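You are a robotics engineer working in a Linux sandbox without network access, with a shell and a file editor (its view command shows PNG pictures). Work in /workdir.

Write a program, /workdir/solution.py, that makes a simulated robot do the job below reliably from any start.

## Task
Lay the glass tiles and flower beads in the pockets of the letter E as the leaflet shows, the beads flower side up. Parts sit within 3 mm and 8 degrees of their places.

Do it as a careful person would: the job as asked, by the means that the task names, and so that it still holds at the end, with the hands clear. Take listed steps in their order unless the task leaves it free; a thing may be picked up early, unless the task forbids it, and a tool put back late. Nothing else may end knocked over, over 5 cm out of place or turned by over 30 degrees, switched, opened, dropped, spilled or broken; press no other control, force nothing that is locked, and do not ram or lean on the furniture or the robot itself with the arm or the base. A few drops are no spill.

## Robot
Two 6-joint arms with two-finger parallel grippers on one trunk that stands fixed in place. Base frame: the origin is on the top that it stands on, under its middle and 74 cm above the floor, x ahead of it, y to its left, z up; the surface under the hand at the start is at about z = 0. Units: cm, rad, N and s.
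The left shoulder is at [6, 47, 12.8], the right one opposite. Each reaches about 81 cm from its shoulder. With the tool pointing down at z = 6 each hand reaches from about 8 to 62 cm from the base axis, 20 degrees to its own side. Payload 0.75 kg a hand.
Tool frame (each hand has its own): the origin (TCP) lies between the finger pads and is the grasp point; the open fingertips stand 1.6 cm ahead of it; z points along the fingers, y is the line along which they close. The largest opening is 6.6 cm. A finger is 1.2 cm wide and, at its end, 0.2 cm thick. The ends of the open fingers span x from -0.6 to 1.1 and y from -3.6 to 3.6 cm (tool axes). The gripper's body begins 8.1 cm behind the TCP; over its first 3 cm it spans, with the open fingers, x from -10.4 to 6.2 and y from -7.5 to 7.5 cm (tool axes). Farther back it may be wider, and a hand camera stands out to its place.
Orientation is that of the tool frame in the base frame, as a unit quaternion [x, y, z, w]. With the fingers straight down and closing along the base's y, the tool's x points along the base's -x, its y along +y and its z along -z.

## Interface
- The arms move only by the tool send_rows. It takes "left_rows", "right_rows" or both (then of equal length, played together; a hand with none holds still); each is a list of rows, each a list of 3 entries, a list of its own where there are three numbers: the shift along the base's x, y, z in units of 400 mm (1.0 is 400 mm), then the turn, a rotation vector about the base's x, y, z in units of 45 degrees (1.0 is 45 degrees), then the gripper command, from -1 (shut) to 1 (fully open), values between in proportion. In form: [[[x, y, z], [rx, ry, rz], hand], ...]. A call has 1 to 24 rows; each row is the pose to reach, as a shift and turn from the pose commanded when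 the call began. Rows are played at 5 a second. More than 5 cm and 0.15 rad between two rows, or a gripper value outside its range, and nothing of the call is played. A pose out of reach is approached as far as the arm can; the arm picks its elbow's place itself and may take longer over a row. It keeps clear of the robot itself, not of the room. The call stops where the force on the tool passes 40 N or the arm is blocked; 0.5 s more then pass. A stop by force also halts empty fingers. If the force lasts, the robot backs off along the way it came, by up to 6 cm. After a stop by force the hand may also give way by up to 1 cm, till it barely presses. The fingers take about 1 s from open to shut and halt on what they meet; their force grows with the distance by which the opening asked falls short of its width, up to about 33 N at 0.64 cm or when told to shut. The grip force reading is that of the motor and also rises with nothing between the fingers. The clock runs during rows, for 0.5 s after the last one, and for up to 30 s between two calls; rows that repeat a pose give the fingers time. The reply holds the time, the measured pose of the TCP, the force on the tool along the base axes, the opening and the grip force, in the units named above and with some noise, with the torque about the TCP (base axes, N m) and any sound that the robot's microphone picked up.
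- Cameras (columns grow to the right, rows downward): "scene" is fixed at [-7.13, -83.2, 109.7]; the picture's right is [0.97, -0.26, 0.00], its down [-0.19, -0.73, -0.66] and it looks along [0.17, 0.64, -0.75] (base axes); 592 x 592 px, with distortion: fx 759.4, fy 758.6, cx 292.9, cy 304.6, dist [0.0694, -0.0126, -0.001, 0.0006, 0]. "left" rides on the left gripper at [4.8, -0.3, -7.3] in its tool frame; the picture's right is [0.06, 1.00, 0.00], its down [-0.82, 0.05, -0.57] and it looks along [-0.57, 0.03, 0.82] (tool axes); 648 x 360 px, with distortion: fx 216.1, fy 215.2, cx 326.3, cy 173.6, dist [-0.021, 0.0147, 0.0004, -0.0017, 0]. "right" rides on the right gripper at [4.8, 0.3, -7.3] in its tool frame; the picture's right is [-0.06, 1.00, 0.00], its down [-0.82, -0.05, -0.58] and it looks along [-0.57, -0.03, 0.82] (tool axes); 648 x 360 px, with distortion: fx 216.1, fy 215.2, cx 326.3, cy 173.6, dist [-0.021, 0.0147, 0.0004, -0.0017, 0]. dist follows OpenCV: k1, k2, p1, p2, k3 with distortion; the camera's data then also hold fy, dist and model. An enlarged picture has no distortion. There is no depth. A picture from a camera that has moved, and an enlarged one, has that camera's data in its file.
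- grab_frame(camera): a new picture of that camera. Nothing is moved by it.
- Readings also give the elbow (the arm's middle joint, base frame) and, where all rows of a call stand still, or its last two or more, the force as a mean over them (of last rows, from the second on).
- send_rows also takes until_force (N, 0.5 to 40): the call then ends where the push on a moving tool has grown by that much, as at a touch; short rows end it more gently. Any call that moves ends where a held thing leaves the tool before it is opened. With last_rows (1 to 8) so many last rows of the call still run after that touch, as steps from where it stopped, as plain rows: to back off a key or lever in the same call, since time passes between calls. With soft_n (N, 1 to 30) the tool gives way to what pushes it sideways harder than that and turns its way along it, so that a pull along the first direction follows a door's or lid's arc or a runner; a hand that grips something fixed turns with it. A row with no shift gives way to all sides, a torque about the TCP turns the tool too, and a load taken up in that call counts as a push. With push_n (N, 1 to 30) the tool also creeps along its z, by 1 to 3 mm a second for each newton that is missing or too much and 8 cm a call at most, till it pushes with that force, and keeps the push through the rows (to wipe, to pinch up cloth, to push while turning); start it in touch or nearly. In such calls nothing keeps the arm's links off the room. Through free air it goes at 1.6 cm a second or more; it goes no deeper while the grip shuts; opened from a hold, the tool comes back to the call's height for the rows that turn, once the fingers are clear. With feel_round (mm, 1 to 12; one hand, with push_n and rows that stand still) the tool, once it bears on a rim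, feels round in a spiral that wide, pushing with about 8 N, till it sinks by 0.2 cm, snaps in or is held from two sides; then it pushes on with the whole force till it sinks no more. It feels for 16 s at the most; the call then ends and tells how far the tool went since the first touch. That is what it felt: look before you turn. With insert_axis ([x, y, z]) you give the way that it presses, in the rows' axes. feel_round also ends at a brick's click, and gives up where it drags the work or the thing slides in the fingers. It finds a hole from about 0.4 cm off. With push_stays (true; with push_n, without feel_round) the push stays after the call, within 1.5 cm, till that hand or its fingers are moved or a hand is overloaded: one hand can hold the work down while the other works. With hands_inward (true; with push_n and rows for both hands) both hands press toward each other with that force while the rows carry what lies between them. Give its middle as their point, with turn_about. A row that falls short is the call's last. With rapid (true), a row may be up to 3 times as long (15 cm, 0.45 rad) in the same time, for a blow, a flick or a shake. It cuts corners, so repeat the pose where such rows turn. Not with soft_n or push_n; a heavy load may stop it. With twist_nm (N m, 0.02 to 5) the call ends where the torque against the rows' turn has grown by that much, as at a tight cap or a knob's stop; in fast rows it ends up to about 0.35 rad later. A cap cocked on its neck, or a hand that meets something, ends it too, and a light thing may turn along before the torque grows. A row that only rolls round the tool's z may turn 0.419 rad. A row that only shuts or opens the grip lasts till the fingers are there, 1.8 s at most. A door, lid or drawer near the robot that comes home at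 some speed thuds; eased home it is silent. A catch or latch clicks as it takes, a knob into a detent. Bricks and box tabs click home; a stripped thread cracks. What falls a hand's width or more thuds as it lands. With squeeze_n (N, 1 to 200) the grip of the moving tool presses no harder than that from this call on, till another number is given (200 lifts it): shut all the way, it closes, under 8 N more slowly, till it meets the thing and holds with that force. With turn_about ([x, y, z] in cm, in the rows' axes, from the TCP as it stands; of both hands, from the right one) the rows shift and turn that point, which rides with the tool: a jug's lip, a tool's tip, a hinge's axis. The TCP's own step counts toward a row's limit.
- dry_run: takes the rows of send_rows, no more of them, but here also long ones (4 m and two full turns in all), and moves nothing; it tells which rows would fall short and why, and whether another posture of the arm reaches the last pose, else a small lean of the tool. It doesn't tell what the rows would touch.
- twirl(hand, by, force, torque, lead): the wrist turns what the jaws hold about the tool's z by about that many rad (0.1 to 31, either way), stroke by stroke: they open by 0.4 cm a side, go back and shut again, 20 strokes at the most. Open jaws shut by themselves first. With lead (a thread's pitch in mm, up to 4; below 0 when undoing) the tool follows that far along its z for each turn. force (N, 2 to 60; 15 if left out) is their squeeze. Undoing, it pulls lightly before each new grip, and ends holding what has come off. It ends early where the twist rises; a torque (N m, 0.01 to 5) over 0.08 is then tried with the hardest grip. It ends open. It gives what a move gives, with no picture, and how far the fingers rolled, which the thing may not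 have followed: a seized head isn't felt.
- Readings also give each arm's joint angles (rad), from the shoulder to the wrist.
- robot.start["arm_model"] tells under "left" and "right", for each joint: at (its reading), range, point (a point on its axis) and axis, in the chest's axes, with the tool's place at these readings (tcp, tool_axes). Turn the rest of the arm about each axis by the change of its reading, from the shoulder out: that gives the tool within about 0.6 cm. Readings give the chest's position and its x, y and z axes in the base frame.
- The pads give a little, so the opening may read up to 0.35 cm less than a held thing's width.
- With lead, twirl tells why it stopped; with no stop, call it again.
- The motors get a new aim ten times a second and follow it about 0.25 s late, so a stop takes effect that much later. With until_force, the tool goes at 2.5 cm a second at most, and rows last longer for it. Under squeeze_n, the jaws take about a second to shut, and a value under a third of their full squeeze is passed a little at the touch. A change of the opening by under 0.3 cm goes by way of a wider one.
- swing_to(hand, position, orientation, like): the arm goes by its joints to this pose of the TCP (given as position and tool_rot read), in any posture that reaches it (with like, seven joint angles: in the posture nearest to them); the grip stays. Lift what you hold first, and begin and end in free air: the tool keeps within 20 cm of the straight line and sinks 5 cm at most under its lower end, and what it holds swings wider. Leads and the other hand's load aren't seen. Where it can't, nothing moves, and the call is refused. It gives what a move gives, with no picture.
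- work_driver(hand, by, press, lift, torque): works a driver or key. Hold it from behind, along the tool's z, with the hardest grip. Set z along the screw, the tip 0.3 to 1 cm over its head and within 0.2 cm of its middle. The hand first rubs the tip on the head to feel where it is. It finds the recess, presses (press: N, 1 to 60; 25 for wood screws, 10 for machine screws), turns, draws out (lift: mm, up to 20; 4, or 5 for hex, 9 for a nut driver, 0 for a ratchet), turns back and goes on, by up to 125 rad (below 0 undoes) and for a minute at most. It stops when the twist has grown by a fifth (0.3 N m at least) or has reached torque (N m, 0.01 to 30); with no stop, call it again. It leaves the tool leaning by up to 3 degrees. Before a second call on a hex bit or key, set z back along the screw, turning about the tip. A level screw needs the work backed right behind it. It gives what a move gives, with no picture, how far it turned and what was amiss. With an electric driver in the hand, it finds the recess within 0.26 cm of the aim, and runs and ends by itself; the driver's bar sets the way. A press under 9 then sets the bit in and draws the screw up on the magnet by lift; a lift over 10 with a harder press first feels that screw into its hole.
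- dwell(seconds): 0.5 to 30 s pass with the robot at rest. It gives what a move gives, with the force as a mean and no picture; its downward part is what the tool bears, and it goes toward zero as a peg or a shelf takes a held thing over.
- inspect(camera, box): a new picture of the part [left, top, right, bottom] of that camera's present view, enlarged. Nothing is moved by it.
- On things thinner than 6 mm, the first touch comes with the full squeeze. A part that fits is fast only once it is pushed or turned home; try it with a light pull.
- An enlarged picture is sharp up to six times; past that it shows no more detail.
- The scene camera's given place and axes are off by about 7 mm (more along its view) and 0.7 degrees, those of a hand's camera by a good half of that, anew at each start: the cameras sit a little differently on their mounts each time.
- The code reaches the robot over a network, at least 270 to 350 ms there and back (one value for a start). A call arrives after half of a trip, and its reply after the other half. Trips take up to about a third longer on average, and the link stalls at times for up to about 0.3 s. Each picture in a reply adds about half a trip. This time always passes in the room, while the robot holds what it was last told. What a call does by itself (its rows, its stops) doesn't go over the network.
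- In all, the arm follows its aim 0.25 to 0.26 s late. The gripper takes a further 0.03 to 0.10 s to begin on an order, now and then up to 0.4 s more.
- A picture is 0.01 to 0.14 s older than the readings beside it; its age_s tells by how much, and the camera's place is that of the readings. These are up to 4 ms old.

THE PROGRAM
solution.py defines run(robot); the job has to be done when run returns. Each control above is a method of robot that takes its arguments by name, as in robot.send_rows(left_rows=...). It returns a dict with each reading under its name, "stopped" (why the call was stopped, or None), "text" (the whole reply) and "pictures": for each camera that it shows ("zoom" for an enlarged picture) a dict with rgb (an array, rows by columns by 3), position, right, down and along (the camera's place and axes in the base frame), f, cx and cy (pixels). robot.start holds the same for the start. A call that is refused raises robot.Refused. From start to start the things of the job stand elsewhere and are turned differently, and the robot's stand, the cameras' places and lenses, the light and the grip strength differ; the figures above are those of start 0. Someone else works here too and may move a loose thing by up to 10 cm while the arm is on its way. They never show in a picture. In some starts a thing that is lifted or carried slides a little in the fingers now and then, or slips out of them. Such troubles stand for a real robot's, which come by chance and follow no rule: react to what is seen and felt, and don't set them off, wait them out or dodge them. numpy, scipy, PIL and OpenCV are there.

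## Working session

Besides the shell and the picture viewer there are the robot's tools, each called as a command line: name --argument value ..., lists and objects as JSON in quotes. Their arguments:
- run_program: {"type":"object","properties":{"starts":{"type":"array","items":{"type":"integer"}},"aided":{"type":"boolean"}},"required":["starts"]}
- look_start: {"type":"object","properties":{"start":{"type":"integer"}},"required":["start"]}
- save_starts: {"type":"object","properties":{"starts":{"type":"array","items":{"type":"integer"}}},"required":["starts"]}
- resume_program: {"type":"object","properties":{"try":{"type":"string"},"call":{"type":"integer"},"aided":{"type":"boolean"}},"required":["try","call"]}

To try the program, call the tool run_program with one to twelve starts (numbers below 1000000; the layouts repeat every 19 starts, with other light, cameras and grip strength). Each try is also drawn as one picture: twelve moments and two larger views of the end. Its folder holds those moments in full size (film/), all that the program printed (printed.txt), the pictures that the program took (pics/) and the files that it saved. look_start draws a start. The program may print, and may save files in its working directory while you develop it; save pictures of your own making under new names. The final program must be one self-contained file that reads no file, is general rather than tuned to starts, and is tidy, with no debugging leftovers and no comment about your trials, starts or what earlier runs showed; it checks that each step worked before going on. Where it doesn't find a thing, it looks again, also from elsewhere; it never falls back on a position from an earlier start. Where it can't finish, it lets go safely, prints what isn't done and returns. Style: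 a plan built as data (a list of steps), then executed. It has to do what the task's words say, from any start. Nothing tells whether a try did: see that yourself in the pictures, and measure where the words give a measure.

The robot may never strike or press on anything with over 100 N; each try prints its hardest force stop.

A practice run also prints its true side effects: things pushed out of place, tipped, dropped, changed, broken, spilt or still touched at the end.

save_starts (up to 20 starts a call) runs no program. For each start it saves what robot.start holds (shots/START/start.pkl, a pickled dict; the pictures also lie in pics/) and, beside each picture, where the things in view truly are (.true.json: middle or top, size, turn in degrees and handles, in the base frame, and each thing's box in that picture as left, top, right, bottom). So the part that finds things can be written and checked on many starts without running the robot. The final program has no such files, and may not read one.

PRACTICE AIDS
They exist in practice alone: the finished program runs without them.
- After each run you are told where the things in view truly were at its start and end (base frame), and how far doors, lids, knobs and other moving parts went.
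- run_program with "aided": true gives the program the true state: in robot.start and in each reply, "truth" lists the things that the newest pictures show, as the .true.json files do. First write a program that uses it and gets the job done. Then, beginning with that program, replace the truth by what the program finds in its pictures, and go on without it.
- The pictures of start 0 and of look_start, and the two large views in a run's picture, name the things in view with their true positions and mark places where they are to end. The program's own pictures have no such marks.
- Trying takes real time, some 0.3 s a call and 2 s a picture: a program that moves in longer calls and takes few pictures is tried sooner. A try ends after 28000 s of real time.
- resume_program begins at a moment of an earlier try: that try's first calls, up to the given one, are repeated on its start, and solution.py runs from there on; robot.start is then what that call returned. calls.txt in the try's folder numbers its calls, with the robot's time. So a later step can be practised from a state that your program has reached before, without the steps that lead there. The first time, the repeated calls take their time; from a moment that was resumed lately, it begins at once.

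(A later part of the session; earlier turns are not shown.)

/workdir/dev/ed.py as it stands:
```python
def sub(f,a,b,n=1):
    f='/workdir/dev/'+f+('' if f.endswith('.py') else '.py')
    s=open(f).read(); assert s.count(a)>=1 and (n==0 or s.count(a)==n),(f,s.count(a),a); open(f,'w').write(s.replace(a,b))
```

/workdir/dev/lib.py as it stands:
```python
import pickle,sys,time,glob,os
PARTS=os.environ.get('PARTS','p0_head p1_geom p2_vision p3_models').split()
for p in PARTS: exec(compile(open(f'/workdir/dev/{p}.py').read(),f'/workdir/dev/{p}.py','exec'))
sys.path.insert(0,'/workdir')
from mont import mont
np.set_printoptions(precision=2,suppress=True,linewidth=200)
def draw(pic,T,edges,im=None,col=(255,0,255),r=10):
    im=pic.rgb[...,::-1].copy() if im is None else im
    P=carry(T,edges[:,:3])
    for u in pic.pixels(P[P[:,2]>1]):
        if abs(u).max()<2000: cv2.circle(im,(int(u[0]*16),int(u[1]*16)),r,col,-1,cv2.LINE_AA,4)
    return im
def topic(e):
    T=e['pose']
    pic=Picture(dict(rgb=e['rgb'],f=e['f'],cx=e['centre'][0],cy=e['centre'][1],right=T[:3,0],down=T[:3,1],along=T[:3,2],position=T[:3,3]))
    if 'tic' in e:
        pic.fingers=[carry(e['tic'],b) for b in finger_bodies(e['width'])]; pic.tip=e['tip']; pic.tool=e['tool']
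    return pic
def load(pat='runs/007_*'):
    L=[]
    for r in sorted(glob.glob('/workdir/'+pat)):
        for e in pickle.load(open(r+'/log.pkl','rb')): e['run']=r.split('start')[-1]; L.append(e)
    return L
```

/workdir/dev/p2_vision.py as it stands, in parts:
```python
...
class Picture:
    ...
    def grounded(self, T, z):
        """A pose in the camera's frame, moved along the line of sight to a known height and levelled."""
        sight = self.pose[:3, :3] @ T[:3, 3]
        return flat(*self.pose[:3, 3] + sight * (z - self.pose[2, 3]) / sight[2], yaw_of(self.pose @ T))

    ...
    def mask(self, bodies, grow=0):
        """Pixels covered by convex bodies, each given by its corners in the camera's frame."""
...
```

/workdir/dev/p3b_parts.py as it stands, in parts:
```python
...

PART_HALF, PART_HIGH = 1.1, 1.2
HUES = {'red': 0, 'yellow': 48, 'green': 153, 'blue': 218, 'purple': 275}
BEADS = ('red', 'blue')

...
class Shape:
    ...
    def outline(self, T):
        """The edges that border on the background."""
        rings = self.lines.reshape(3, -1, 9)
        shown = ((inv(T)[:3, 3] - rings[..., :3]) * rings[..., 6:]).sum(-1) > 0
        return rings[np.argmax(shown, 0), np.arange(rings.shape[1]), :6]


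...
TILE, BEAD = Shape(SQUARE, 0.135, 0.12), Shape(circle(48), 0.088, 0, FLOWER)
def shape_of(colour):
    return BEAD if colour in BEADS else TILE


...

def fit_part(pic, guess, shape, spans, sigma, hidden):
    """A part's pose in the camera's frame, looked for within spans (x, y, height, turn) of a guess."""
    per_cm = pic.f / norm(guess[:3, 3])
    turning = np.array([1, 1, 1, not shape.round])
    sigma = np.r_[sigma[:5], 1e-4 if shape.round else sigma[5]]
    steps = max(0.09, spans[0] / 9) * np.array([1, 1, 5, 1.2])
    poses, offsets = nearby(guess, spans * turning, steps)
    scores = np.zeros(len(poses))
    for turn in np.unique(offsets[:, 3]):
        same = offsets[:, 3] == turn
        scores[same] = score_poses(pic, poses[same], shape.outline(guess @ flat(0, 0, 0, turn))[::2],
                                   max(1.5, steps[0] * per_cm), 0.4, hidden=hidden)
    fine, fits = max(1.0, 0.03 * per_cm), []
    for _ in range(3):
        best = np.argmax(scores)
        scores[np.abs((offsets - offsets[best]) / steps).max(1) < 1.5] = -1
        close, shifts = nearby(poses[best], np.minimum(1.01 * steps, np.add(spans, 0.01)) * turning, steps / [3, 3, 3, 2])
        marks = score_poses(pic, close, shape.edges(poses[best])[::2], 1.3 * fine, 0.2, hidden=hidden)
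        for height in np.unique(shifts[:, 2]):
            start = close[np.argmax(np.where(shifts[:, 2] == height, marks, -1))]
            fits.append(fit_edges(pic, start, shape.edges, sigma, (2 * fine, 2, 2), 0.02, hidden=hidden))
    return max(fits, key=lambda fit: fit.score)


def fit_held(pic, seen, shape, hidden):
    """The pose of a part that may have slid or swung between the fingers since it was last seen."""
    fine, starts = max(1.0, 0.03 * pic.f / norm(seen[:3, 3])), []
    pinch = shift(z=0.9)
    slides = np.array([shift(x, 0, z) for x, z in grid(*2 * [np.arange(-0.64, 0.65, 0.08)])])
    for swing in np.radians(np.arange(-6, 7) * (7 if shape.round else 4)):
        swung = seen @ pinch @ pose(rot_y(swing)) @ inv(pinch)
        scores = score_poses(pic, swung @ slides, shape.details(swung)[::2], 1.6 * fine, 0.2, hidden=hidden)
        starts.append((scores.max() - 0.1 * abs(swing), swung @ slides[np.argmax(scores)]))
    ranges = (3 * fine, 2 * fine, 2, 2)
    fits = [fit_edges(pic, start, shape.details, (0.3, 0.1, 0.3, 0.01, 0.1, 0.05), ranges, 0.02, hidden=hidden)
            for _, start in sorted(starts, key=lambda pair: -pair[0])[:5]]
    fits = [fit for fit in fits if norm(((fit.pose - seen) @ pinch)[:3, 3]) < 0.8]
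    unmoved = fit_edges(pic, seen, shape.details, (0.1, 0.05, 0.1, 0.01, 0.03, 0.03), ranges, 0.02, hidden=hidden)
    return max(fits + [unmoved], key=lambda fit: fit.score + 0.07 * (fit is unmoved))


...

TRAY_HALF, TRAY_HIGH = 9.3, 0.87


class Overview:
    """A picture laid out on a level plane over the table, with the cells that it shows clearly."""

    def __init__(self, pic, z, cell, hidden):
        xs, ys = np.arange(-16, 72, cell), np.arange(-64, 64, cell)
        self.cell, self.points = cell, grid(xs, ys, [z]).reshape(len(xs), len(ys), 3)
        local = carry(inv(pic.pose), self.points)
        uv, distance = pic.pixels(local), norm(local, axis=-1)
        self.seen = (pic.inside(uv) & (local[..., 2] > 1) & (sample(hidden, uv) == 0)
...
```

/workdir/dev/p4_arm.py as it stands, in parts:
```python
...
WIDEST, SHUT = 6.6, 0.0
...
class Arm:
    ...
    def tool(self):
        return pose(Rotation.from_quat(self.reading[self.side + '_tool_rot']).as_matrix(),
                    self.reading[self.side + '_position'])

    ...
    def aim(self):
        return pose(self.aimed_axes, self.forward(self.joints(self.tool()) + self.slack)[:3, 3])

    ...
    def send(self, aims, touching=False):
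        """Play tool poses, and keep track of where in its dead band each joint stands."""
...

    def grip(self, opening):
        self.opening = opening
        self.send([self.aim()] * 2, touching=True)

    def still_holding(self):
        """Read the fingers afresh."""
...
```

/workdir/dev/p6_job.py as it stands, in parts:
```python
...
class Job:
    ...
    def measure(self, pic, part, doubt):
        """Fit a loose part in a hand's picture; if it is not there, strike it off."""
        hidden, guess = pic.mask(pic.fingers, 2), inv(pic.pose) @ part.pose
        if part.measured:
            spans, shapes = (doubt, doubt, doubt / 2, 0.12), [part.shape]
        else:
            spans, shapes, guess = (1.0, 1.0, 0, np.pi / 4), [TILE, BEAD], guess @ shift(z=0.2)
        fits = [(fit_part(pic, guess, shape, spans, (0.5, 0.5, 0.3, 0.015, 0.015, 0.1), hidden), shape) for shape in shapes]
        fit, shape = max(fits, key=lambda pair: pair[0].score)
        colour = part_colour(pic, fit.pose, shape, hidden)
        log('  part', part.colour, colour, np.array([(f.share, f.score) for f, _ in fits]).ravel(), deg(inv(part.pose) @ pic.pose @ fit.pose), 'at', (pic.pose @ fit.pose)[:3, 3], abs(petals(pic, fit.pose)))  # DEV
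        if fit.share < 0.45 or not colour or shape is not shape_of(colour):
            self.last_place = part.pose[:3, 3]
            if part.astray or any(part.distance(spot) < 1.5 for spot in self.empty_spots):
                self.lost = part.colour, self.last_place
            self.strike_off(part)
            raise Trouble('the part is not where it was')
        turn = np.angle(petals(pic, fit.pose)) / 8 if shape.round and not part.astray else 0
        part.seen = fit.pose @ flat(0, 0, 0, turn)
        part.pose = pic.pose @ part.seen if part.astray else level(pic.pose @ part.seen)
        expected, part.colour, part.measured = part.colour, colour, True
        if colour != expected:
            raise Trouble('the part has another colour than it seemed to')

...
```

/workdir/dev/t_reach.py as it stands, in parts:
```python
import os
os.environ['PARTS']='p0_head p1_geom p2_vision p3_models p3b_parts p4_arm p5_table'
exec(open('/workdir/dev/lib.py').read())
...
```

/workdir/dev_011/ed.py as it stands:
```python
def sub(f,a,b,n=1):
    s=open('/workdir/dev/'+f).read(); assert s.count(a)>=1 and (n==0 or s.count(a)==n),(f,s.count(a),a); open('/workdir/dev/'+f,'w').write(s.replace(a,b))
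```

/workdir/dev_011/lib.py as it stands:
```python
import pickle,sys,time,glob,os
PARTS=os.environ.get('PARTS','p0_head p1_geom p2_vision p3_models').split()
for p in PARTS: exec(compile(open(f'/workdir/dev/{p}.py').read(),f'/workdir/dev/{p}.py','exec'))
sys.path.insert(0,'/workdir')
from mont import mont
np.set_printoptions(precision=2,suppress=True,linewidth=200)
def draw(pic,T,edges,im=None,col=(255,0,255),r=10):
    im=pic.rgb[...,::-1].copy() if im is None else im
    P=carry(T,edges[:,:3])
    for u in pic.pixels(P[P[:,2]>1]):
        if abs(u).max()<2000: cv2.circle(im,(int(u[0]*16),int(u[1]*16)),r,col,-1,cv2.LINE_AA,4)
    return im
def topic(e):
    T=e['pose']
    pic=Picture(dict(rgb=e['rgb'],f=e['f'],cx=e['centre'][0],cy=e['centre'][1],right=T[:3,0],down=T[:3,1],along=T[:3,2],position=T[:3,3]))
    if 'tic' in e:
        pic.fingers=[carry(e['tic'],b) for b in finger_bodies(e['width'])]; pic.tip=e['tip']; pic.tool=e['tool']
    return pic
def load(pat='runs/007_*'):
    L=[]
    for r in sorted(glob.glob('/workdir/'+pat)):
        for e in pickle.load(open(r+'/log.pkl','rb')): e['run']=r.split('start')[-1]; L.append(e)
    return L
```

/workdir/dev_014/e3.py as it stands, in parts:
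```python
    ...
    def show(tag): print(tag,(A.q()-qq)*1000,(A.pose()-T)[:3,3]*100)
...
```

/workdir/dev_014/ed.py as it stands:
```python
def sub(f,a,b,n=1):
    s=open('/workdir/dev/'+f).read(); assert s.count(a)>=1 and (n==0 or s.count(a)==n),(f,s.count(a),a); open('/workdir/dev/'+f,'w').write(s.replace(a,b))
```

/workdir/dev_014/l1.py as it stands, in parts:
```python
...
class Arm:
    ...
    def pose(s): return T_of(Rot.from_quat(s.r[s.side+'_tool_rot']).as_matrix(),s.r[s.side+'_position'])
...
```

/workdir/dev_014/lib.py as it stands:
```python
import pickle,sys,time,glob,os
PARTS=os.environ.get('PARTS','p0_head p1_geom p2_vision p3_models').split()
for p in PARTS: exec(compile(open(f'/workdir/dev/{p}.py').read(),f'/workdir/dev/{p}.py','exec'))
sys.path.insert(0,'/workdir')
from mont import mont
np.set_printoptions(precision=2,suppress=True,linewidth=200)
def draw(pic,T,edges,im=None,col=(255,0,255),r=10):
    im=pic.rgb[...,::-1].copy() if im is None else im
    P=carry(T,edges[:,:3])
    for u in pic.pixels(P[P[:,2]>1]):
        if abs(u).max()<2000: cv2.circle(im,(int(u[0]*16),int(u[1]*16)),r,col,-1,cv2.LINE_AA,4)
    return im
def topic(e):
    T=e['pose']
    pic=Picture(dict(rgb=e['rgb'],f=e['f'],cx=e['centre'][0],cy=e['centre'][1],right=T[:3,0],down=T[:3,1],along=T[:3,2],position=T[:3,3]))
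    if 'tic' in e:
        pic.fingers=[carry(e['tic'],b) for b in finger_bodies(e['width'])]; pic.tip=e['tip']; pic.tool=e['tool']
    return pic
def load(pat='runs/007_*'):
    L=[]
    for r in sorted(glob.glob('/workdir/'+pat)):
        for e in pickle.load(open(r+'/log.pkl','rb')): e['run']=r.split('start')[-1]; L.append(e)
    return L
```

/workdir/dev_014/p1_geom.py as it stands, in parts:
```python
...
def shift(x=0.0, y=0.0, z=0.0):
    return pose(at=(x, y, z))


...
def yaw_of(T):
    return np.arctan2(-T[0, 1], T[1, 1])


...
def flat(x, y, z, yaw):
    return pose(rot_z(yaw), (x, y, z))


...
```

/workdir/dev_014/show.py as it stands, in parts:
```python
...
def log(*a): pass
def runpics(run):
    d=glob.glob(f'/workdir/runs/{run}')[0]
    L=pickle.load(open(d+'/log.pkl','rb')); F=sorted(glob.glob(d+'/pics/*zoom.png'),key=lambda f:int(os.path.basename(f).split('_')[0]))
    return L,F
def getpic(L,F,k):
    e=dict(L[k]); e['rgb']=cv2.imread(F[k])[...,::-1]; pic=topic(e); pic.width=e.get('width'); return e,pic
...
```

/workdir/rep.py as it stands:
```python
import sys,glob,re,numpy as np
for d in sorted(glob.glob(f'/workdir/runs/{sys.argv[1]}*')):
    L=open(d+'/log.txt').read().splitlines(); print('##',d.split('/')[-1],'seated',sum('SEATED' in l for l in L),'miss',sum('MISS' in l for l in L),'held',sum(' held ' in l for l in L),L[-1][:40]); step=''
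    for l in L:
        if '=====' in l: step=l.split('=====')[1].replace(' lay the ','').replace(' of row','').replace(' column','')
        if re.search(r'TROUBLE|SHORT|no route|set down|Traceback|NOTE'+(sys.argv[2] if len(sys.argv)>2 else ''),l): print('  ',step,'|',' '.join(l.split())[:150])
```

```bash
cd /workdir && python3 rep.py 016 | grep -v "NOTE search\|no route" | cut -c1-170 | head -90
```

```text
## 016_start10 seated 35 miss 81 held 17  617.2 p182 cpu 38.51
   yellow tile 3, 1 | 297.4 p87 NOTE unconfirmed (2, 0)
## 016_start13 seated 40 miss 106 held 20 1018.1 p268 cpu 64.62
    calibrate the right hand | 41.0 p8 TROUBLE the letter had been moved
   yellow tile 5, 1 | 398.9 p113 TROUBLE the part is not where it was
   red bead 7, 4 | 617.3 p179 NOTE unconfirmed (6, 3)
   red bead 7, 4 | 621.5 p180 NOTE unconfirmed (6, 3)
   red bead 7, 4 | 626.0 p181 NOTE unconfirmed (6, 3)
   red bead 7, 4 | 626.0 p181 TROUBLE the part does not sit in its pocket
   red bead 7, 4 | 643.6 p184 NOTE examine red [17.2 6.8 2.5] 0.49 [16.57 6.74 3.15] [ 7.65 179.53] True
   red bead 7, 4 | 666.8 p186 NOTE examine red [7.2 7.4 2.5] 0 [0. 0. 0.6] [ 0. -0.] False
   red bead 7, 4 | 691.4 p188 NOTE examine red [5. 6.8 2.5] 0 [0. 0. 0.6] [ 0. -0.] False
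   red bead 7, 4 | 717.0 p191 NOTE examine red [16.4 6.6 2.5] 0.52 [16.64 6.8 2.76] [ 14.51 179.58] False
   red bead 7, 4 | 734.6 p195 set down [ 28. -24. 0.] [31.61 0.81 0.67 -0.02 0.03] 0.00
   white tile 2, 1 | 810.8 p213 NOTE second descent
    put right the yellow tile 5, 1 | 921.1 p247 NOTE unconfirmed (4, 0)
    put right the yellow tile 5, 1 | 924.6 p248 NOTE unconfirmed (4, 0)
    put right the yellow tile 5, 1 | 929.5 p249 NOTE unconfirmed (4, 0)
    put right the yellow tile 5, 1 | 929.5 p249 TROUBLE the part does not sit in its pocket
    put right the yellow tile 5, 1 | 943.8 p252 NOTE examine yellow [22.2 15.8 2.5] 0.58 [22.25 15.91 2.79] [13.2 2.1] True
    put right the yellow tile 5, 1 | 959.3 p255 set down [10. 21. 0.] [26.28 -1.42 0.53 -0.13 0.01] 0.00
    put right the blue bead 4, 1 | 1006.7 p266 NOTE unconfirmed (3, 0)
## 016_start14 seated 32 miss 122 held 20 1273.6 p326 cpu 84.99
   yellow tile 3, 1 | 301.9 p84 TROUBLE the part is not where it was
   yellow tile 3, 1 | 311.7 p85 TROUBLE the part is out of reach
   yellow tile 3, 1 | 322.0 p86 TROUBLE the part is out of reach
   yellow tile 3, 1 | 332.4 p87 TROUBLE the part is out of reach
   yellow tile 3, 1 | 342.3 p88 TROUBLE the part is out of reach
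   yellow tile 7, 2 | 508.9 p127 TROUBLE the part is out of reach
   yellow tile 7, 2 | 519.6 p128 TROUBLE the part is out of reach
   yellow tile 7, 2 | 530.3 p129 TROUBLE the part is out of reach
   yellow tile 7, 2 | 540.9 p130 TROUBLE the part is out of reach
   yellow tile 7, 2 | 617.0 p146 TROUBLE the part is out of reach
   yellow tile 7, 2 | 636.1 p148 TROUBLE something is in the way of the fingers
   white tile 6, 1 | 978.2 p248 TROUBLE no white part is to be seen
   white tile 6, 1 | 1001.8 p252 NOTE examine white [ 29.8 -11. 2.5] 0 [0. 0. 0.6] [ 0. -0.] False
   white tile 6, 1 | 1016.1 p254 NOTE examine white [ 29.4 -14.4 2.5] 0 [0. 0. 0.6] [ 0. -0.] False
   white tile 6, 1 | 1030.3 p256 NOTE examine white [ 25. -21.6 2.5] 0.18 [ 24.62 -21.81 1.55] [ 25.59 -89.43] True
   white tile 6, 1 | 1147.2 p292 TROUBLE the part does not go into its pocket
   white tile 6, 1 | 1150.5 p292 set down [13. 6. 0.] [53.67 1.44 0.5 0.11 0.17] 0.00
## 016_start16 seated 37 miss 85 held 21  793.2 p212 cpu 51.64
   green tile 1, 1 | 78.9 p13 TROUBLE the part is not in the fingers
   green tile 1, 1 | 98.2 p16 NOTE examine green [32.4 33.6 2.5] 0.77 [32.66 33.18 0.53] [ 0.4 163.35] True
   green tile 1, 1 | 109.9 p19 set down [13. 21. 0.] [26.95 -1.31 0.51 -0.18 0. ] 0.00
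   yellow tile 7, 2 | 441.5 p115 NOTE poor hold
   yellow tile 7, 2 | 441.5 p115 set down [ 13. -15. 0.] [32.7 1.36 0.24 0.3 0.19] 0.00
   blue bead 4, 1 | 516.6 p134 NOTE unconfirmed (3, 0)
   blue bead 4, 4 | 570.8 p146 NOTE unconfirmed (3, 3)
    put right the red bead 7, 4 | 784.8 p211 NOTE unconfirmed (6, 3)
## 016_start18 seated 35 miss 99 held 18  720.2 p210 cpu 45.14
   green tile 1, 3 | 110.8 p25 TROUBLE the part is not in the fingers
   green tile 1, 3 | 131.0 p28 NOTE examine green [39.2 -4.8 2.5] 0.87 [39.24 -4.3 0.92] [ 0.92 -115.32] True
   green tile 1, 3 | 150.5 p31 set down [10. 21. 0.] [26.01 -1.42 0.51 -0.14 0.37] 0.00
   yellow tile 3, 1 | 391.9 p104 NOTE unconfirmed (2, 0)
## 016_start21 seated 0 miss 0 held 0   87.2 p22 cpu 7.46
    calibrate the right hand | 36.0 p7 TROUBLE the letter had been moved
    calibrate the right hand | 45.4 p10 TROUBLE the letter had been moved
    calibrate the right hand | 54.7 p13 TROUBLE the letter had been moved
    calibrate the right hand | 63.8 p16 TROUBLE the letter had been moved
    calibrate the right hand | 73.0 p19 TROUBLE the letter had been moved
    calibrate the right hand | 82.2 p22 TROUBLE the letter had been moved
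## 016_start8 seated 0 miss 0 held 0   91.8 p24 cpu 7.60
    calibrate the right hand | 32.6 p6 TROUBLE the letter had been moved
    calibrate the right hand | 38.4 p8 TROUBLE the letter had been moved
    calibrate the right hand | 50.3 p12 TROUBLE the letter had been moved
    calibrate the right hand | 62.0 p16 TROUBLE the letter had been moved
    calibrate the right hand | 74.2 p20 TROUBLE the letter had been moved
    calibrate the right hand | 86.0 p24 TROUBLE the letter had been moved
```

```bash
cd /workdir && grep -n "p1[0-3] " runs/016_start16/log.txt | cut -c1-220 | head -40; python3 dev/show.py 016_start16 2 1.0 10r 11r 12r 13r
```

```text
41:  62.3 p10 scene letter 448 0.94 [-11.77  15.28   0.     0.     0.    -1.41]
42:  62.3 p10   new part blue [-5.02 -7.25]
43:  62.3 p10   new part red [ 3.64 19.93]
44:  62.3 p10   new part green [  4.05 -23.8 ]
45:  62.3 p10   new part white [ 7.81 17.26]
46:  62.3 p10   new part blue [ 7.9  33.24]
47:  62.3 p10   new part yellow [ 12.78 -26.83]
48:  62.3 p10   new part purple [ 17.94 -25.62]
49:  62.3 p10   new part yellow [19.68 27.2 ]
50:  62.3 p10   new part white [ 20.52 -34.8 ]
51:  62.3 p10   new part green [21.31 40.14]
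52:  62.3 p10   new part white [ 29.15 -15.27]
53:  62.3 p10   new part red [31.25 11.04]
54:  62.3 p10   new part green [32.53 33.65]
55:  62.3 p10   new part white [ 33.06 -22.05]
56:  62.3 p10   new part white [34.12 22.54]
57:  62.3 p10 stock [-1.43 -1.29] 15
58:  62.3 p10 ===== lay the green tile of row 1, column 1
59:  62.3 p10 choose (0, 0) green [[0.7, 0.0, 0.2], [0.1, 0.4, 0.5], [0.0, 0.0, 0.2], [0.0, 0.0, 0.2], [0.0, 0.0, 0.2]]
60:  66.3 p10    went left [31.23 -0.44  8.   -0.03  0.  ] 6 [-1.52 -1.14 -3.01]
61:  66.3 p11   part green green [0.74 0.7  0.44 0.37] [ -3.51  -0.92   7.43  -0.05   0.52 -16.3 ] at [32.32 33.34  0.74] 0.15
62:  71.9 p11    went left [29.66 -0.48  3.76 -1.38  0.  ] 17 [-1.84  2.57 -5.45]
63:  71.9 p11 pick left green [32.32 33.34  0.74] [29.66 -0.48  1.36 -1.38  0.  ] 0.25 3.70
64:  71.9 p12   part green green [0.72 0.65] [-2.46  1.73 -0.75 -0.27 -0.73  0.29] at [32.56 33.53  0.67] 0.15
65:  73.9 p12    step [ 0.32  0.19 -1.2 ] turn 
66:  75.1 p12    step [0.95 0.16 0.2 ]  
67:  75.1 p13   part green green [0.65 0.57] [-0.77 -1.47 -1.2  -0.26 -0.52  0.03] at [32.44 33.64  0.55] 0.18
68:  75.1 p13   grip miss [ 0.25 -1.31  1.  ]
69:  77.3 p13   shut 0.00 [-0.44  0.   -6.82  0.   -0.67 -0.  ]
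70:  78.9 p13    step [-0.57 -0.79  1.01]  
71:  78.9 p13 TROUBLE the part is not in the fingers 
72:  81.7 p13    step [-0.32 -0.92  0.23]  
73:  86.1 p13    went left [31.21 -0.44 10.   -0.03  0.  ] 15 [ 2.01  0.76 -0.86]
```

View /workdir/pics/v.png

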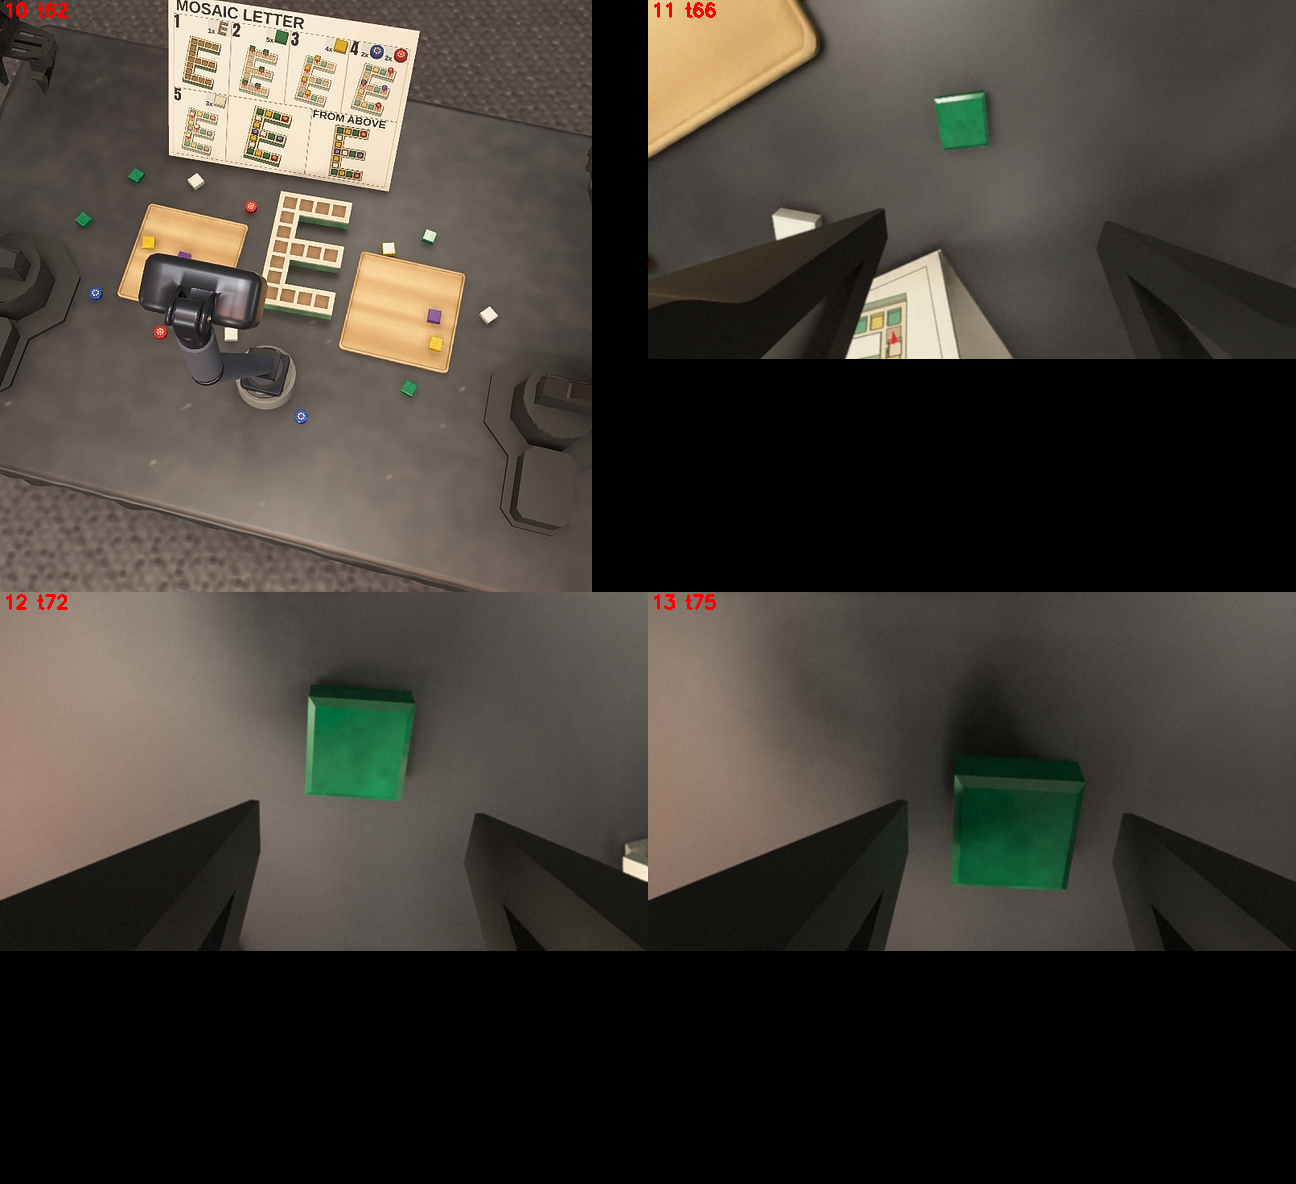

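```bash
cd /workdir && cat > dev/t_meas.py <<'EOF'
exec(open('/workdir/dev/show.py').read().split("if __name__")[0])
import re
from multiprocessing import Pool
def cases(run):
    out=[]
    for d in sorted(glob.glob(f'/workdir/runs/{run}*')):
        name=d.split('/')[-1]
        for l in open(d+'/log.txt'):
            m=re.match(r'\s*\S+ p(\d+)\s+part (\w+) (\w+) \[(.*?)\] \[.*?\] at \[(.*?)\]',l)
            if m: out.append((name,int(m[1]),m[3],np.array(m[4].split(),float),np.array(m[5].split(),float)))
    return out
@lru_cache(4)
def rp(n): return runpics(n)
def prep(c):
    name,k,colour,sc,at=c; e,pic=getpic(*rp(name),k)
    if not e['loose']: return None
    col,P,m=min(e['loose'],key=lambda p:norm(p[1][:2,3]-at[:2]))
    return e,pic,P,len(sc)==2
if __name__=='__main__':
    C=cases('016_start16')[:3]
    for c in C:
        e,pic,P,m=prep(c); hidden=pic.mask(pic.fingers,2)
        P=flat(*c[4],yaw_of(P) if m else yaw_of(P)+np.radians(-16.3))
        for z in (-0.4,-0.2,0,0.2,0.4,0.6,0.8):
            g=inv(pic.pose)@pic.grounded(inv(pic.pose)@P,z)
            f=fit_part(pic,g,TILE,(0.4,0.4,0,0.12),(0.5,0.5,0.3,0.015,0.015,0.1),hidden)
            print(c[1],z,round(f.score,2),round(f.share,2),(pic.pose@f.pose)[:3,3])
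EOF
python3 dev/t_meas.py
```

```text
11 -0.4 0.79 0.88 [32.42 33.31 -0.05]
11 -0.2 0.78 0.87 [32.42 33.32 -0.04]
11 0 0.78 0.86 [32.41 33.32 -0.01]
11 0.2 0.79 0.87 [32.41 33.32 -0.  ]
11 0.4 0.7 0.74 [32.32 33.34  0.75]
11 0.6 0.77 0.85 [32.41 33.32  0.03]
11 0.8 0.68 0.73 [32.32 33.34  0.77]
12 -0.4 0.81 0.92 [32.49 33.35 -0.03]
12 -0.2 0.81 0.92 [32.49 33.35 -0.02]
12 0 0.81 0.91 [32.49 33.35 -0.02]
12 0.2 0.81 0.9 [32.49 33.35 -0.02]
12 0.4 0.61 0.68 [32.53 33.45  0.35]
12 0.6 0.64 0.71 [32.56 33.53  0.67]
12 0.8 0.65 0.72 [32.56 33.53  0.67]
13 -0.4 0.75 0.84 [32.5  33.38 -0.05]
13 -0.2 0.76 0.85 [32.51 33.38 -0.04]
13 0 0.76 0.85 [32.5  33.38 -0.04]
13 0.2 0.77 0.85 [32.5  33.38 -0.04]
13 0.4 0.62 0.7 [32.43 33.61  0.53]
13 0.6 0.49 0.59 [32.48 33.8   0.55]
13 0.8 0.62 0.7 [32.43 33.62  0.54]
```

```bash
cd /workdir && cat > dev/t_meas2.py <<'EOF'
exec(open('/workdir/dev/t_meas.py').read().split("if __name__=='__main__':\n    C=")[0])
SIG=(0.5,0.5,0.3,0.015,0.015,0.1)
def one(c):
    r=prep(c)
    if r is None or not c[2]: return [np.nan]*7
    e,pic,P,m=r; hidden=pic.mask(pic.fingers,2); guess=inv(pic.pose)@P
    t=time.process_time()
    if m: spans,shapes=(0.6,0.6,0.3,0.12),[shape_of(c[2])]
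    else: spans,shapes,guess=(1.0,1.0,0,np.pi/4),[TILE,BEAD],guess@shift(z=0.2)
    fit,shape=max(((fit_part(pic,guess,s,spans,SIG,hidden),s) for s in shapes),key=lambda p:p[0].score)
    t1=time.process_time()
    more=[fit_part(pic,inv(pic.pose)@pic.grounded(fit.pose,z),shape,(0.2,0.2,0,0),SIG,hidden) for z in (-0.1,0.4)]
    best=max([fit]+more,key=lambda f:f.score)
    return m,fit.score,(pic.pose@fit.pose)[2,3],best.score,(pic.pose@best.pose)[2,3],t1-t,time.process_time()-t1
if __name__=='__main__':
    C=sum([cases(r) for r in sys.argv[1:]],[])
    with Pool(2) as P: R=np.array(P.map(one,C,16),float)
    ok=np.isfinite(R[:,0]); print(len(C),np.nanmean(R[:,5:],0))
    print('z before',np.histogram(R[ok,2],np.arange(-.7,1.3,.1))[0]); print('z after ',np.histogram(R[ok,4],np.arange(-.7,1.3,.1))[0])
    for c,r in zip(C,R):
        if abs(r[2]-r[4])>0.15 or r[4]>0.65 or r[4]<-0.3: print(c[:3],c[4],r[:5])
EOF
time python3 dev/t_meas2.py 016 014
```

```text
548 [0.07 0.03]
z before [  0   0   0   0   3  53 105 163  67  41  46  50   6   2   2   3   1   1   0]
z after  [  0   0   0   1   4  55 114 158  64  34  46  49   6   2   2   4   2   2   0]
('016_start10', 107, 'blue') [ 46.19 -18.31  -0.15] [ 0.    0.73  0.44  0.8  -0.2 ]
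('016_start10', 166, 'white') [32.7   1.13  0.08] [0.   0.68 0.08 0.7  0.77]
('016_start13', 112, 'yellow') [37.01 46.3   0.02] [ 0.    0.59  0.73  0.61 -0.07]
('016_start13', 168, 'red') [ 7.49 -2.7   0.14] [0.   0.66 0.02 0.68 0.37]
('016_start13', 192, 'red') [17.01  6.52  2.45] [1.   0.4  2.44 0.4  2.44]
('016_start13', 193, 'red') [16.9   6.56  2.25] [1.   0.38 2.25 0.38 2.25]
('016_start13', 194, 'red') [16.9   6.52  2.24] [1.   0.4  2.24 0.4  2.24]
('016_start13', 253, 'yellow') [22.14 15.77  1.94] [1.   0.56 1.95 0.56 1.95]
('016_start13', 254, 'yellow') [22.11 15.8   2.08] [1.   0.64 2.08 0.64 2.08]
('016_start14', 90, 'yellow') [52.77 25.96  0.24] [0.   0.79 0.24 0.8  0.08]
('016_start14', 189, 'red') [10.71 -2.43 -0.16] [ 0.    0.64  0.19  0.66 -0.19]
('016_start16', 12, 'green') [32.56 33.53  0.67] [ 1.    0.65  0.67  0.81 -0.02]
('016_start18', 127, 'blue') [18.51 30.21  0.23] [ 0.    0.61  0.23  0.63 -0.1 ]
('016_start18', 151, 'red') [26.29 27.64  0.28] [0.   0.68 0.28 0.7  0.45]
('016_start18', 195, 'white') [18.65 40.43  0.15] [0.   0.5  0.15 0.51 0.85]
('014_start0', 179, 'white') [42.82 -7.31  0.23] [0.   0.49 0.23 0.49 1.09]
('014_start0', 193, 'white') [11.59 19.61  0.3 ] [0.   0.55 0.31 0.57 0.64]
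('014_start12', 23, 'blue') [21.68 -7.3  -0.01] [0.   0.23 0.28 0.24 0.04]
('014_start12', 204, 'white') [25.19  4.57  0.41] [ 0.    0.17  0.41  0.19 -0.31]
('014_start2', 277, 'white') [15.93 31.15  0.09] [0.   0.7  0.09 0.71 0.91]
('014_start2', 291, 'white') [18.69  1.26  0.28] [ 0.    0.31  0.28  0.41 -0.09]
('014_start2', 294, 'white') [18.73  1.15  0.76] [1.   0.48 0.76 0.48 0.76]
('014_start2', 295, 'white') [18.49  1.46  0.86] [1.   0.46 0.9  0.46 0.9 ]
('014_start2', 296, 'white') [18.4   1.65  0.91] [1.   0.48 1.05 0.48 1.05]
('014_start2', 311, 'white') [18.47  1.78  0.4 ] [1.   0.51 0.96 0.51 0.96]
('014_start2', 312, 'white') [18.46  1.74  0.42] [1.   0.48 0.83 0.48 0.83]
('014_start2', 313, 'white') [18.59  1.97  0.44] [1.   0.5  0.84 0.5  0.84]
('014_start6', 24, 'green') [ 15.64 -35.74   0.02] [ 0.    0.38  0.17  0.49 -0.01]
real	0m30.058s
user	0m54.316s
sys	0m4.073s
```

```bash
cd /workdir && python3 - <<'EOF'
exec(open('dev/ed.py').read())
sub('p4_arm','''    def grip(self, opening):
        self.opening = opening
        self.send([self.aim()] * 2, touching=True)
''','''    def grip(self, opening):
        """Open or shut the fingers. To shut them, the arm is aimed at where it stands, so that it does not creep."""
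        self.opening = opening
        self.send([pose(self.aimed_axes, self.tool()[:3, 3]) if opening == SHUT else self.aim()] * 2, touching=True)
''')
sub('p3b_parts','''def fit_part(pic, guess, shape, spans, sigma, hidden):
    """A part's pose in the camera's frame, looked for within spans (x, y, height, turn) of a guess."""
    per_cm = pic.f / norm(guess[:3, 3])
    turning = np.array([1, 1, 1, not shape.round])
    sigma = np.r_[sigma[:5], 1e-4 if shape.round else sigma[5]]
''','''def fit_part(pic, guess, shape, spans, hidden):
    """A part's pose in the camera's frame, looked for within spans (x, y, height, turn) of a guess."""
    per_cm = pic.f / norm(guess[:3, 3])
    turning = np.array([1, 1, 1, not shape.round])
    sigma = 0.5, 0.5, 0.3, 0.015, 0.015, 1e-4 if shape.round else 0.1
''')
sub('p3b_parts','''def fit_held(pic, seen''','''def fit_lying(pic, fit, shape, hidden):
    """The fit of a part that lies on the table or in a tray, tried again at those heights: a bevel can pass for the outline."""
    def merit(fit):
        height = (pic.pose @ fit.pose)[2, 3]
        return fit.score - 0.5 * max(0, -0.25 - height, height - TRAY_FLOOR - 0.1)
    starts = [inv(pic.pose) @ pic.grounded(fit.pose, z) for z in (-0.1, TRAY_FLOOR)]
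    return max([fit] + [fit_part(pic, start, shape, (0.2, 0.2, 0, 0), hidden) for start in starts], key=merit)


def fit_held(pic, seen''')
sub('p3b_parts','''TRAY_HALF, TRAY_HIGH = 9.3, 0.87


class Overview''','''class Overview''')
sub('p3b_parts','''PART_HALF, PART_HIGH = 1.1, 1.2
''','''PART_HALF, PART_HIGH = 1.1, 1.2
TRAY_HALF, TRAY_HIGH, TRAY_FLOOR = 9.3, 0.87, 0.4
''')
sub('p6_job','''        fits = [(fit_part(pic, guess, shape, spans, (0.5, 0.5, 0.3, 0.015, 0.015, 0.1), hidden), shape) for shape in shapes]
        fit, shape = max(fits, key=lambda pair: pair[0].score)
''','''        fits = [(fit_part(pic, guess, shape, spans, hidden), shape) for shape in shapes]
        fit, shape = max(fits, key=lambda pair: pair[0].score)
        if not part.astray:
            fit = fit_lying(pic, fit, shape, hidden)
''')
sub('t_meas2','fit_part(pic,guess,s,spans,SIG,hidden)','fit_part(pic,guess,s,spans,hidden)')
sub('t_meas2','''    more=[fit_part(pic,inv(pic.pose)@pic.grounded(fit.pose,z),shape,(0.2,0.2,0,0),SIG,hidden) for z in (-0.1,0.4)]
    best=max([fit]+more,key=lambda f:f.score)
''','''    best=fit_lying(pic,fit,shape,hidden)
''')
EOF
sed -n '/searching the table/,+6p' dev/p3b_parts.py; time python3 dev/t_meas2.py 016 014 011
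```

```text
# ------------------------------------------------------------------ searching the table

class Overview:
    """A picture laid out on a level plane over the table, with the cells that it shows clearly."""

    def __init__(self, pic, z, cell, hidden):
        xs, ys = np.arange(-16, 72, cell), np.arange(-64, 64, cell)
850 [0.06 0.02]
z before [  0   0   0   1   7  81 167 258 101  60  78  74   6   3   3   3   2   1   0]
z after  [  0   0   0   1  10  86 182 250 100  53  78  85   4   1   0   0   0   0   0]
('016_start10', 107, 'blue') [ 46.19 -18.31  -0.15] [ 0.    0.73  0.44  0.8  -0.2 ]
('016_start13', 112, 'yellow') [37.01 46.3   0.02] [ 0.    0.59  0.73  0.61 -0.07]
('016_start13', 168, 'red') [ 7.49 -2.7   0.14] [0.   0.66 0.02 0.68 0.37]
('016_start13', 192, 'red') [17.01  6.52  2.45] [1.   0.4  2.44 0.29 0.34]
('016_start13', 193, 'red') [16.9   6.56  2.25] [ 1.    0.38  2.25  0.29 -0.12]
('016_start13', 194, 'red') [16.9   6.52  2.24] [1.   0.4  2.24 0.29 0.43]
('016_start13', 253, 'yellow') [22.14 15.77  1.94] [ 1.    0.56  1.95  0.53 -0.05]
('016_start13', 254, 'yellow') [22.11 15.8   2.08] [1.   0.64 2.08 0.48 0.46]
('016_start14', 90, 'yellow') [52.77 25.96  0.24] [0.   0.79 0.24 0.8  0.08]
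('016_start14', 189, 'red') [10.71 -2.43 -0.16] [ 0.    0.64  0.19  0.66 -0.19]
('016_start16', 12, 'green') [32.56 33.53  0.67] [ 1.    0.65  0.67  0.81 -0.02]
('016_start18', 127, 'blue') [18.51 30.21  0.23] [ 0.    0.61  0.23  0.63 -0.1 ]
('016_start18', 151, 'red') [26.29 27.64  0.28] [0.   0.68 0.28 0.7  0.45]
('014_start12', 23, 'blue') [21.68 -7.3  -0.01] [0.   0.23 0.28 0.24 0.04]
('014_start2', 291, 'white') [18.69  1.26  0.28] [ 0.    0.31  0.28  0.41 -0.09]
('014_start2', 294, 'white') [18.73  1.15  0.76] [1.   0.48 0.76 0.41 0.44]
('014_start2', 295, 'white') [18.49  1.46  0.86] [1.   0.46 0.9  0.41 0.43]
('014_start2', 296, 'white') [18.4   1.65  0.91] [1.   0.48 1.05 0.39 0.39]
('014_start2', 311, 'white') [18.47  1.78  0.4 ] [1.   0.51 0.96 0.36 0.4 ]
('014_start2', 312, 'white') [18.46  1.74  0.42] [1.   0.48 0.83 0.41 0.43]
('014_start2', 313, 'white') [18.59  1.97  0.44] [1.   0.5  0.84 0.42 0.43]
('014_start6', 24, 'green') [ 15.64 -35.74   0.02] [ 0.    0.38  0.17  0.49 -0.01]
('011_start0', 8, 'green') [  6.36 -14.73  -0.11] [ 0.    0.59  0.73  0.69 -0.14]
('011_start0', 153, 'blue') [41.86 25.14 -0.11] [ 0.    0.69  0.64  0.75 -0.15]
('011_start1', 56, 'yellow') [50.11 25.22 -0.15] [ 0.    0.74 -0.15  0.75  0.2 ]
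('011_start1', 95, 'blue') [19.08 29.77 -0.02] [ 0.    0.61  0.21  0.62 -0.06]
('011_start1', 127, 'white') [53.06  0.04 -0.3 ] [ 0.    0.53 -0.3   0.53 -0.3 ]
('011_start1', 143, 'red') [ 6.09 16.97  0.34] [ 0.    0.59 -0.04  0.6   0.15]
('011_start1', 164, 'red') [ 8.91 -3.84  0.77] [ 1.    0.15  0.98  0.13 -0.06]
('011_start12', 82, 'yellow') [ 51.95 -18.14  -0.03] [ 0.    0.83 -0.03  0.83  0.13]
('011_start3', 128, 'blue') [48.3  37.86  0.15] [0.   0.63 0.34 0.7  0.11]
('011_start4', 18, 'green') [  4.28 -13.17  -0.07] [ 0.    0.76  0.32  0.77 -0.08]
('011_start7', 50, 'white') [ 22.17 -21.05   0.04] [ 1.    0.14 -0.19  0.15  0.37]
('011_start7', 115, 'blue') [35.78 39.83  0.43] [ 0.    0.24  0.05  0.25 -0.14]
('011_start7', 124, 'red') [18.93 32.37  0.06] [ 0.    0.26  0.24  0.28 -0.01]
('011_start7', 133, 'red') [ 28.92 -18.34   0.18] [0.   0.64 0.18 0.65 0.49]
('011_start7', 167, 'white') [38.49 29.83  0.51] [ 0.    0.17  0.3   0.18 -0.25]
real	0m42.386s
user	1m18.513s
sys	0m5.209s
```

```bash
cd /workdir && awk '$1>600 && $1<720' runs/016_start14/log.txt | grep -v "step \|dry\|no route" | cut -c1-200 | head -70
```

```text
 601.9 p142    went left [17.2  -1.7  22.   -0.01 -0.52] 4 [ 1.37  5.18 -4.45]
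 601.9 p143 NOTE search yellow [  5 -14   0]
 606.9 p143    went left [25.  0. 24.  0.  0.] 13 [ 0.22 -1.09  6.01]
 610.8 p143    went right [31.22  1.59 22.    0.01  0.  ] 12 [1.5  9.2  1.79]
 610.8 p144 NOTE search yellow [  5 -40   0]
 613.9 p144    went right [17.21  1.7  22.    0.02 -0.52] 4 [ 0.69 -4.26 -2.67]
 613.9 p145   new part yellow [  7.72 -35.84]
 613.9 p145 choose (6, 1) yellow [[2.9]]
 617.0 p145    went right [16.49  1.4   8.    0.02 -0.52] 4 [ 0.16  0.18 -4.19]
 617.0 p146   part yellow yellow [0.87 0.78 0.46 0.41] [ -2.7   -0.28   0.     0.01   0.06 -29.71] at [  7.68 -35.92   0.  ] 0.12
 617.0 p146 TROUBLE the part is out of reach 
 617.0 p146 choose (6, 1) yellow [[6.0]]
 626.9 p146    went right [16.4   1.4   8.    0.02 -0.52] 1 [-0.28 -0.16 -1.01]
 626.9 p147   part yellow yellow [0.88 0.8  0.44 0.4 ] [ -2.43  -0.23   0.06   0.03   0.07 -29.98] at [  7.7  -35.91   0.01] 0.19
 630.6 p147    went right [11.23  1.42  3.12 -0.37 -0.38] 5 [  0.31  -3.45 -26.71]
 630.6 p147 pick right yellow [  7.7  -35.91   0.01] [11.23  1.42  0.72 -0.37 -0.38] 4.20 3.70
 630.6 p148   part yellow yellow [1.   0.96] [ 0.53 -0.27  0.42  0.08 -0.22 -0.04] at [  7.75 -35.88   0.05] 0.17
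 636.1 p148 TROUBLE something is in the way of the fingers 
 636.1 p148 ===== lay the blue bead of row 4, column 1
 637.9 p148 choose (3, 0) blue [[0.9, 0.2], [0.7, 0.1]]
 641.6 p148    went right [36.31  0.63  8.    0.01  0.  ] 9 [ 4.43 -0.54  4.29]
 641.6 p149   part blue blue [0.41 0.32 0.69 0.66] [-1.82 -1.96  4.59  0.02 -0.15  0.  ] at [ 34.09 -26.24   0.46] 0.96
 645.1 p149    went right [34.94  0.64  3.48  0.32  0.  ] 5 [-0.96  0.19 -9.65]
 645.1 p149 pick right blue [ 34.09 -26.24   0.46] [34.94  0.64  1.08  0.32  0.  ] 0.02 3.70
 645.1 p150   part blue blue [0.83 0.72] [ 0.11 -0.44  0.04  0.18  0.   -0.  ] at [ 34.13 -26.25   0.46] 0.97
 649.8 p151   part blue blue [0.79 0.74] [-0.23 -0.53  0.17 -0.05  0.    0.  ] at [ 34.16 -26.3    0.48] 0.97
 649.8 p151   grip miss [-1.56 -0.11 -3.05]
 651.6 p152   part blue blue [0.77 0.73] [ 0.25  0.45  0.06  0.01 -0.1   0.  ] at [ 34.14 -26.26   0.49] 0.97
 651.6 p152   grip miss [ 0.36 -1.06  0.06]
 653.9 p152   shut 1.94 [ 1.11  0.   -6.26  0.   -0.51 -0.  ]
 655.6 p153   held 1.94 0.83 0.79 [-0.31 -0.06 -0.47 -0.15 -0.01 -0.83]
 655.6 p153   grip height [ 0.81 -0.06 -6.73 -0.15 -0.53 -0.83]
 660.0 p153    went right [47.72  1.05  4.92 -1.05 -0.01] 11 [-2.   -2.11 -3.3 ]
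 660.0 p153 drop (3, 0) [47.72  1.05  2.72 -1.05 -0.01] 0.15 3.70
 660.0 p154   still 1.94 0.95 0.85 [-0.09 -0.02  0.   -0.    0.01 -0.05]
 660.0 p154   letter 117 1.00 [-0.23 -0.91 -0.14  0.05  0.12  0.07]
 660.0 p154   MISS [ 3.17  1.79 25.38 -0.31 -0.64  0.82] [-0.2, 1.1, 2.6]
 662.0 p155   still 1.94 0.97 0.86 [-0.09 -0.02  0.   -0.01 -0.03 -0.06]
 662.0 p155   letter 98 0.99 [-0.03  0.01 -0.12  0.06  0.12 -0.04]
 662.0 p155   MISS [ 2.9  -1.39 14.39 -0.48  0.14  0.15] [1.0, 0.7, 2.3]
 663.9 p156   still 1.94 0.95 0.84 [-0.09 -0.02  0.01  0.   -0.06 -0.06]
 663.9 p156   letter 83 0.99 [ 0.33 -0.07  0.13  0.08  0.13  0.08]
 663.9 p156   MISS [ 0.64 -1.63  4.84 -0.45  0.13 -0.15] [0.5, 1.5, 2.8]
 665.8 p157   still 1.94 0.95 0.86 [-0.09 -0.01  0.01 -0.   -0.05 -0.05]
 665.8 p157   letter 84 0.99 [ 0.    0.08  0.13  0.02  0.06 -0.02]
 665.8 p157   MISS [ 0.17 -0.19  5.72 -0.62  0.19 -0.18] [-3.0, -6.1, -1.3]
 667.7 p158   still 1.94 0.94 0.85 [-0.1  -0.02  0.   -0.02 -0.01 -0.06]
 667.7 p158   letter 73 1.00 [-0.28  0.09 -0.08  0.05  0.07  0.05]
 667.7 p158   MISS [-0.37 -0.96  0.47 -0.39  0.13 -0.17] [-0.3, 1.6, 3.1]
 671.4 p159   letter 139 1.00 [-0.01 -0.12  0.18  0.14  0.13 -0.  ]
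 671.4 p159 SEATED? (3, 0) [0.74 0.22] blue 0.84 [ 0.86 -0.68 -0.06 -0.02 -0.01  0.  ] 0.96
 671.4 p159 ===== lay the blue bead of row 4, column 4
 671.4 p159 choose (3, 3) blue [[0.7]]
 676.0 p159    went right [55.97  1.1   8.    0.    0.26] 11 [ 1.43  2.68 -3.79]
 676.0 p160   part blue blue [0.42 0.35 0.81 0.7 ] [-1.7  -2.65  2.13  0.31 -0.23 -0.  ] at [31.53  3.16  0.21] 0.95
 679.7 p160    went right [56.3   1.1   3.23 -0.41  0.  ] 6 [ -0.32  -2.68 -10.31]
 679.7 p160 pick right blue [31.53  3.16  0.21] [56.3   1.1   0.83 -0.41  0.  ] 0.52 3.70
 679.7 p161   part blue blue [0.82 0.71] [-0.39 -0.12  1.1  -0.17 -0.09 -0.  ] at [31.51  3.13  0.32] 0.97
 684.3 p162   part blue blue [0.77 0.73] [ 0.05 -0.49  0.33 -0.    0.11 -0.  ] at [31.54  3.09  0.36] 0.98
 684.3 p162   grip miss [ 0.36  0.07 -0.92]
 686.3 p162   shut 1.98 [ 0.07  0.   -5.48  0.   -0.61 -0.  ]
 687.8 p163   held 1.98 0.83 0.80 [-0.67 -0.08  0.03 -0.43  0.06  0.35]
 687.8 p163   grip height [-0.59 -0.08 -5.46 -0.43 -0.55  0.34]
 692.1 p163    went right [40.16  0.95  4.8   0.61 -0.01] 11 [-0.07 -2.46 -8.3 ]
 692.1 p163 drop (3, 3) [40.16  0.95  2.6   0.61 -0.01] 0.06 3.70
 692.1 p164   still 1.98 0.88 0.79 [-0.1  -0.02  0.   -0.01  0.02  0.05]
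 692.1 p164   letter 132 1.00 [-0.26  0.43  0.37  0.07  0.01 -0.08]
 692.1 p164   MISS [ 1.24 -0.55 29.88  0.79  0.45  0.51] [1.7, 4.5, -0.1]
 694.3 p165   still 1.98 0.97 0.86 [-0.11 -0.02  0.   -0.02 -0.02  0.03]
 694.3 p165   letter 95 1.00 [ 0.6   0.18  0.58  0.04  0.02 -0.04]
```

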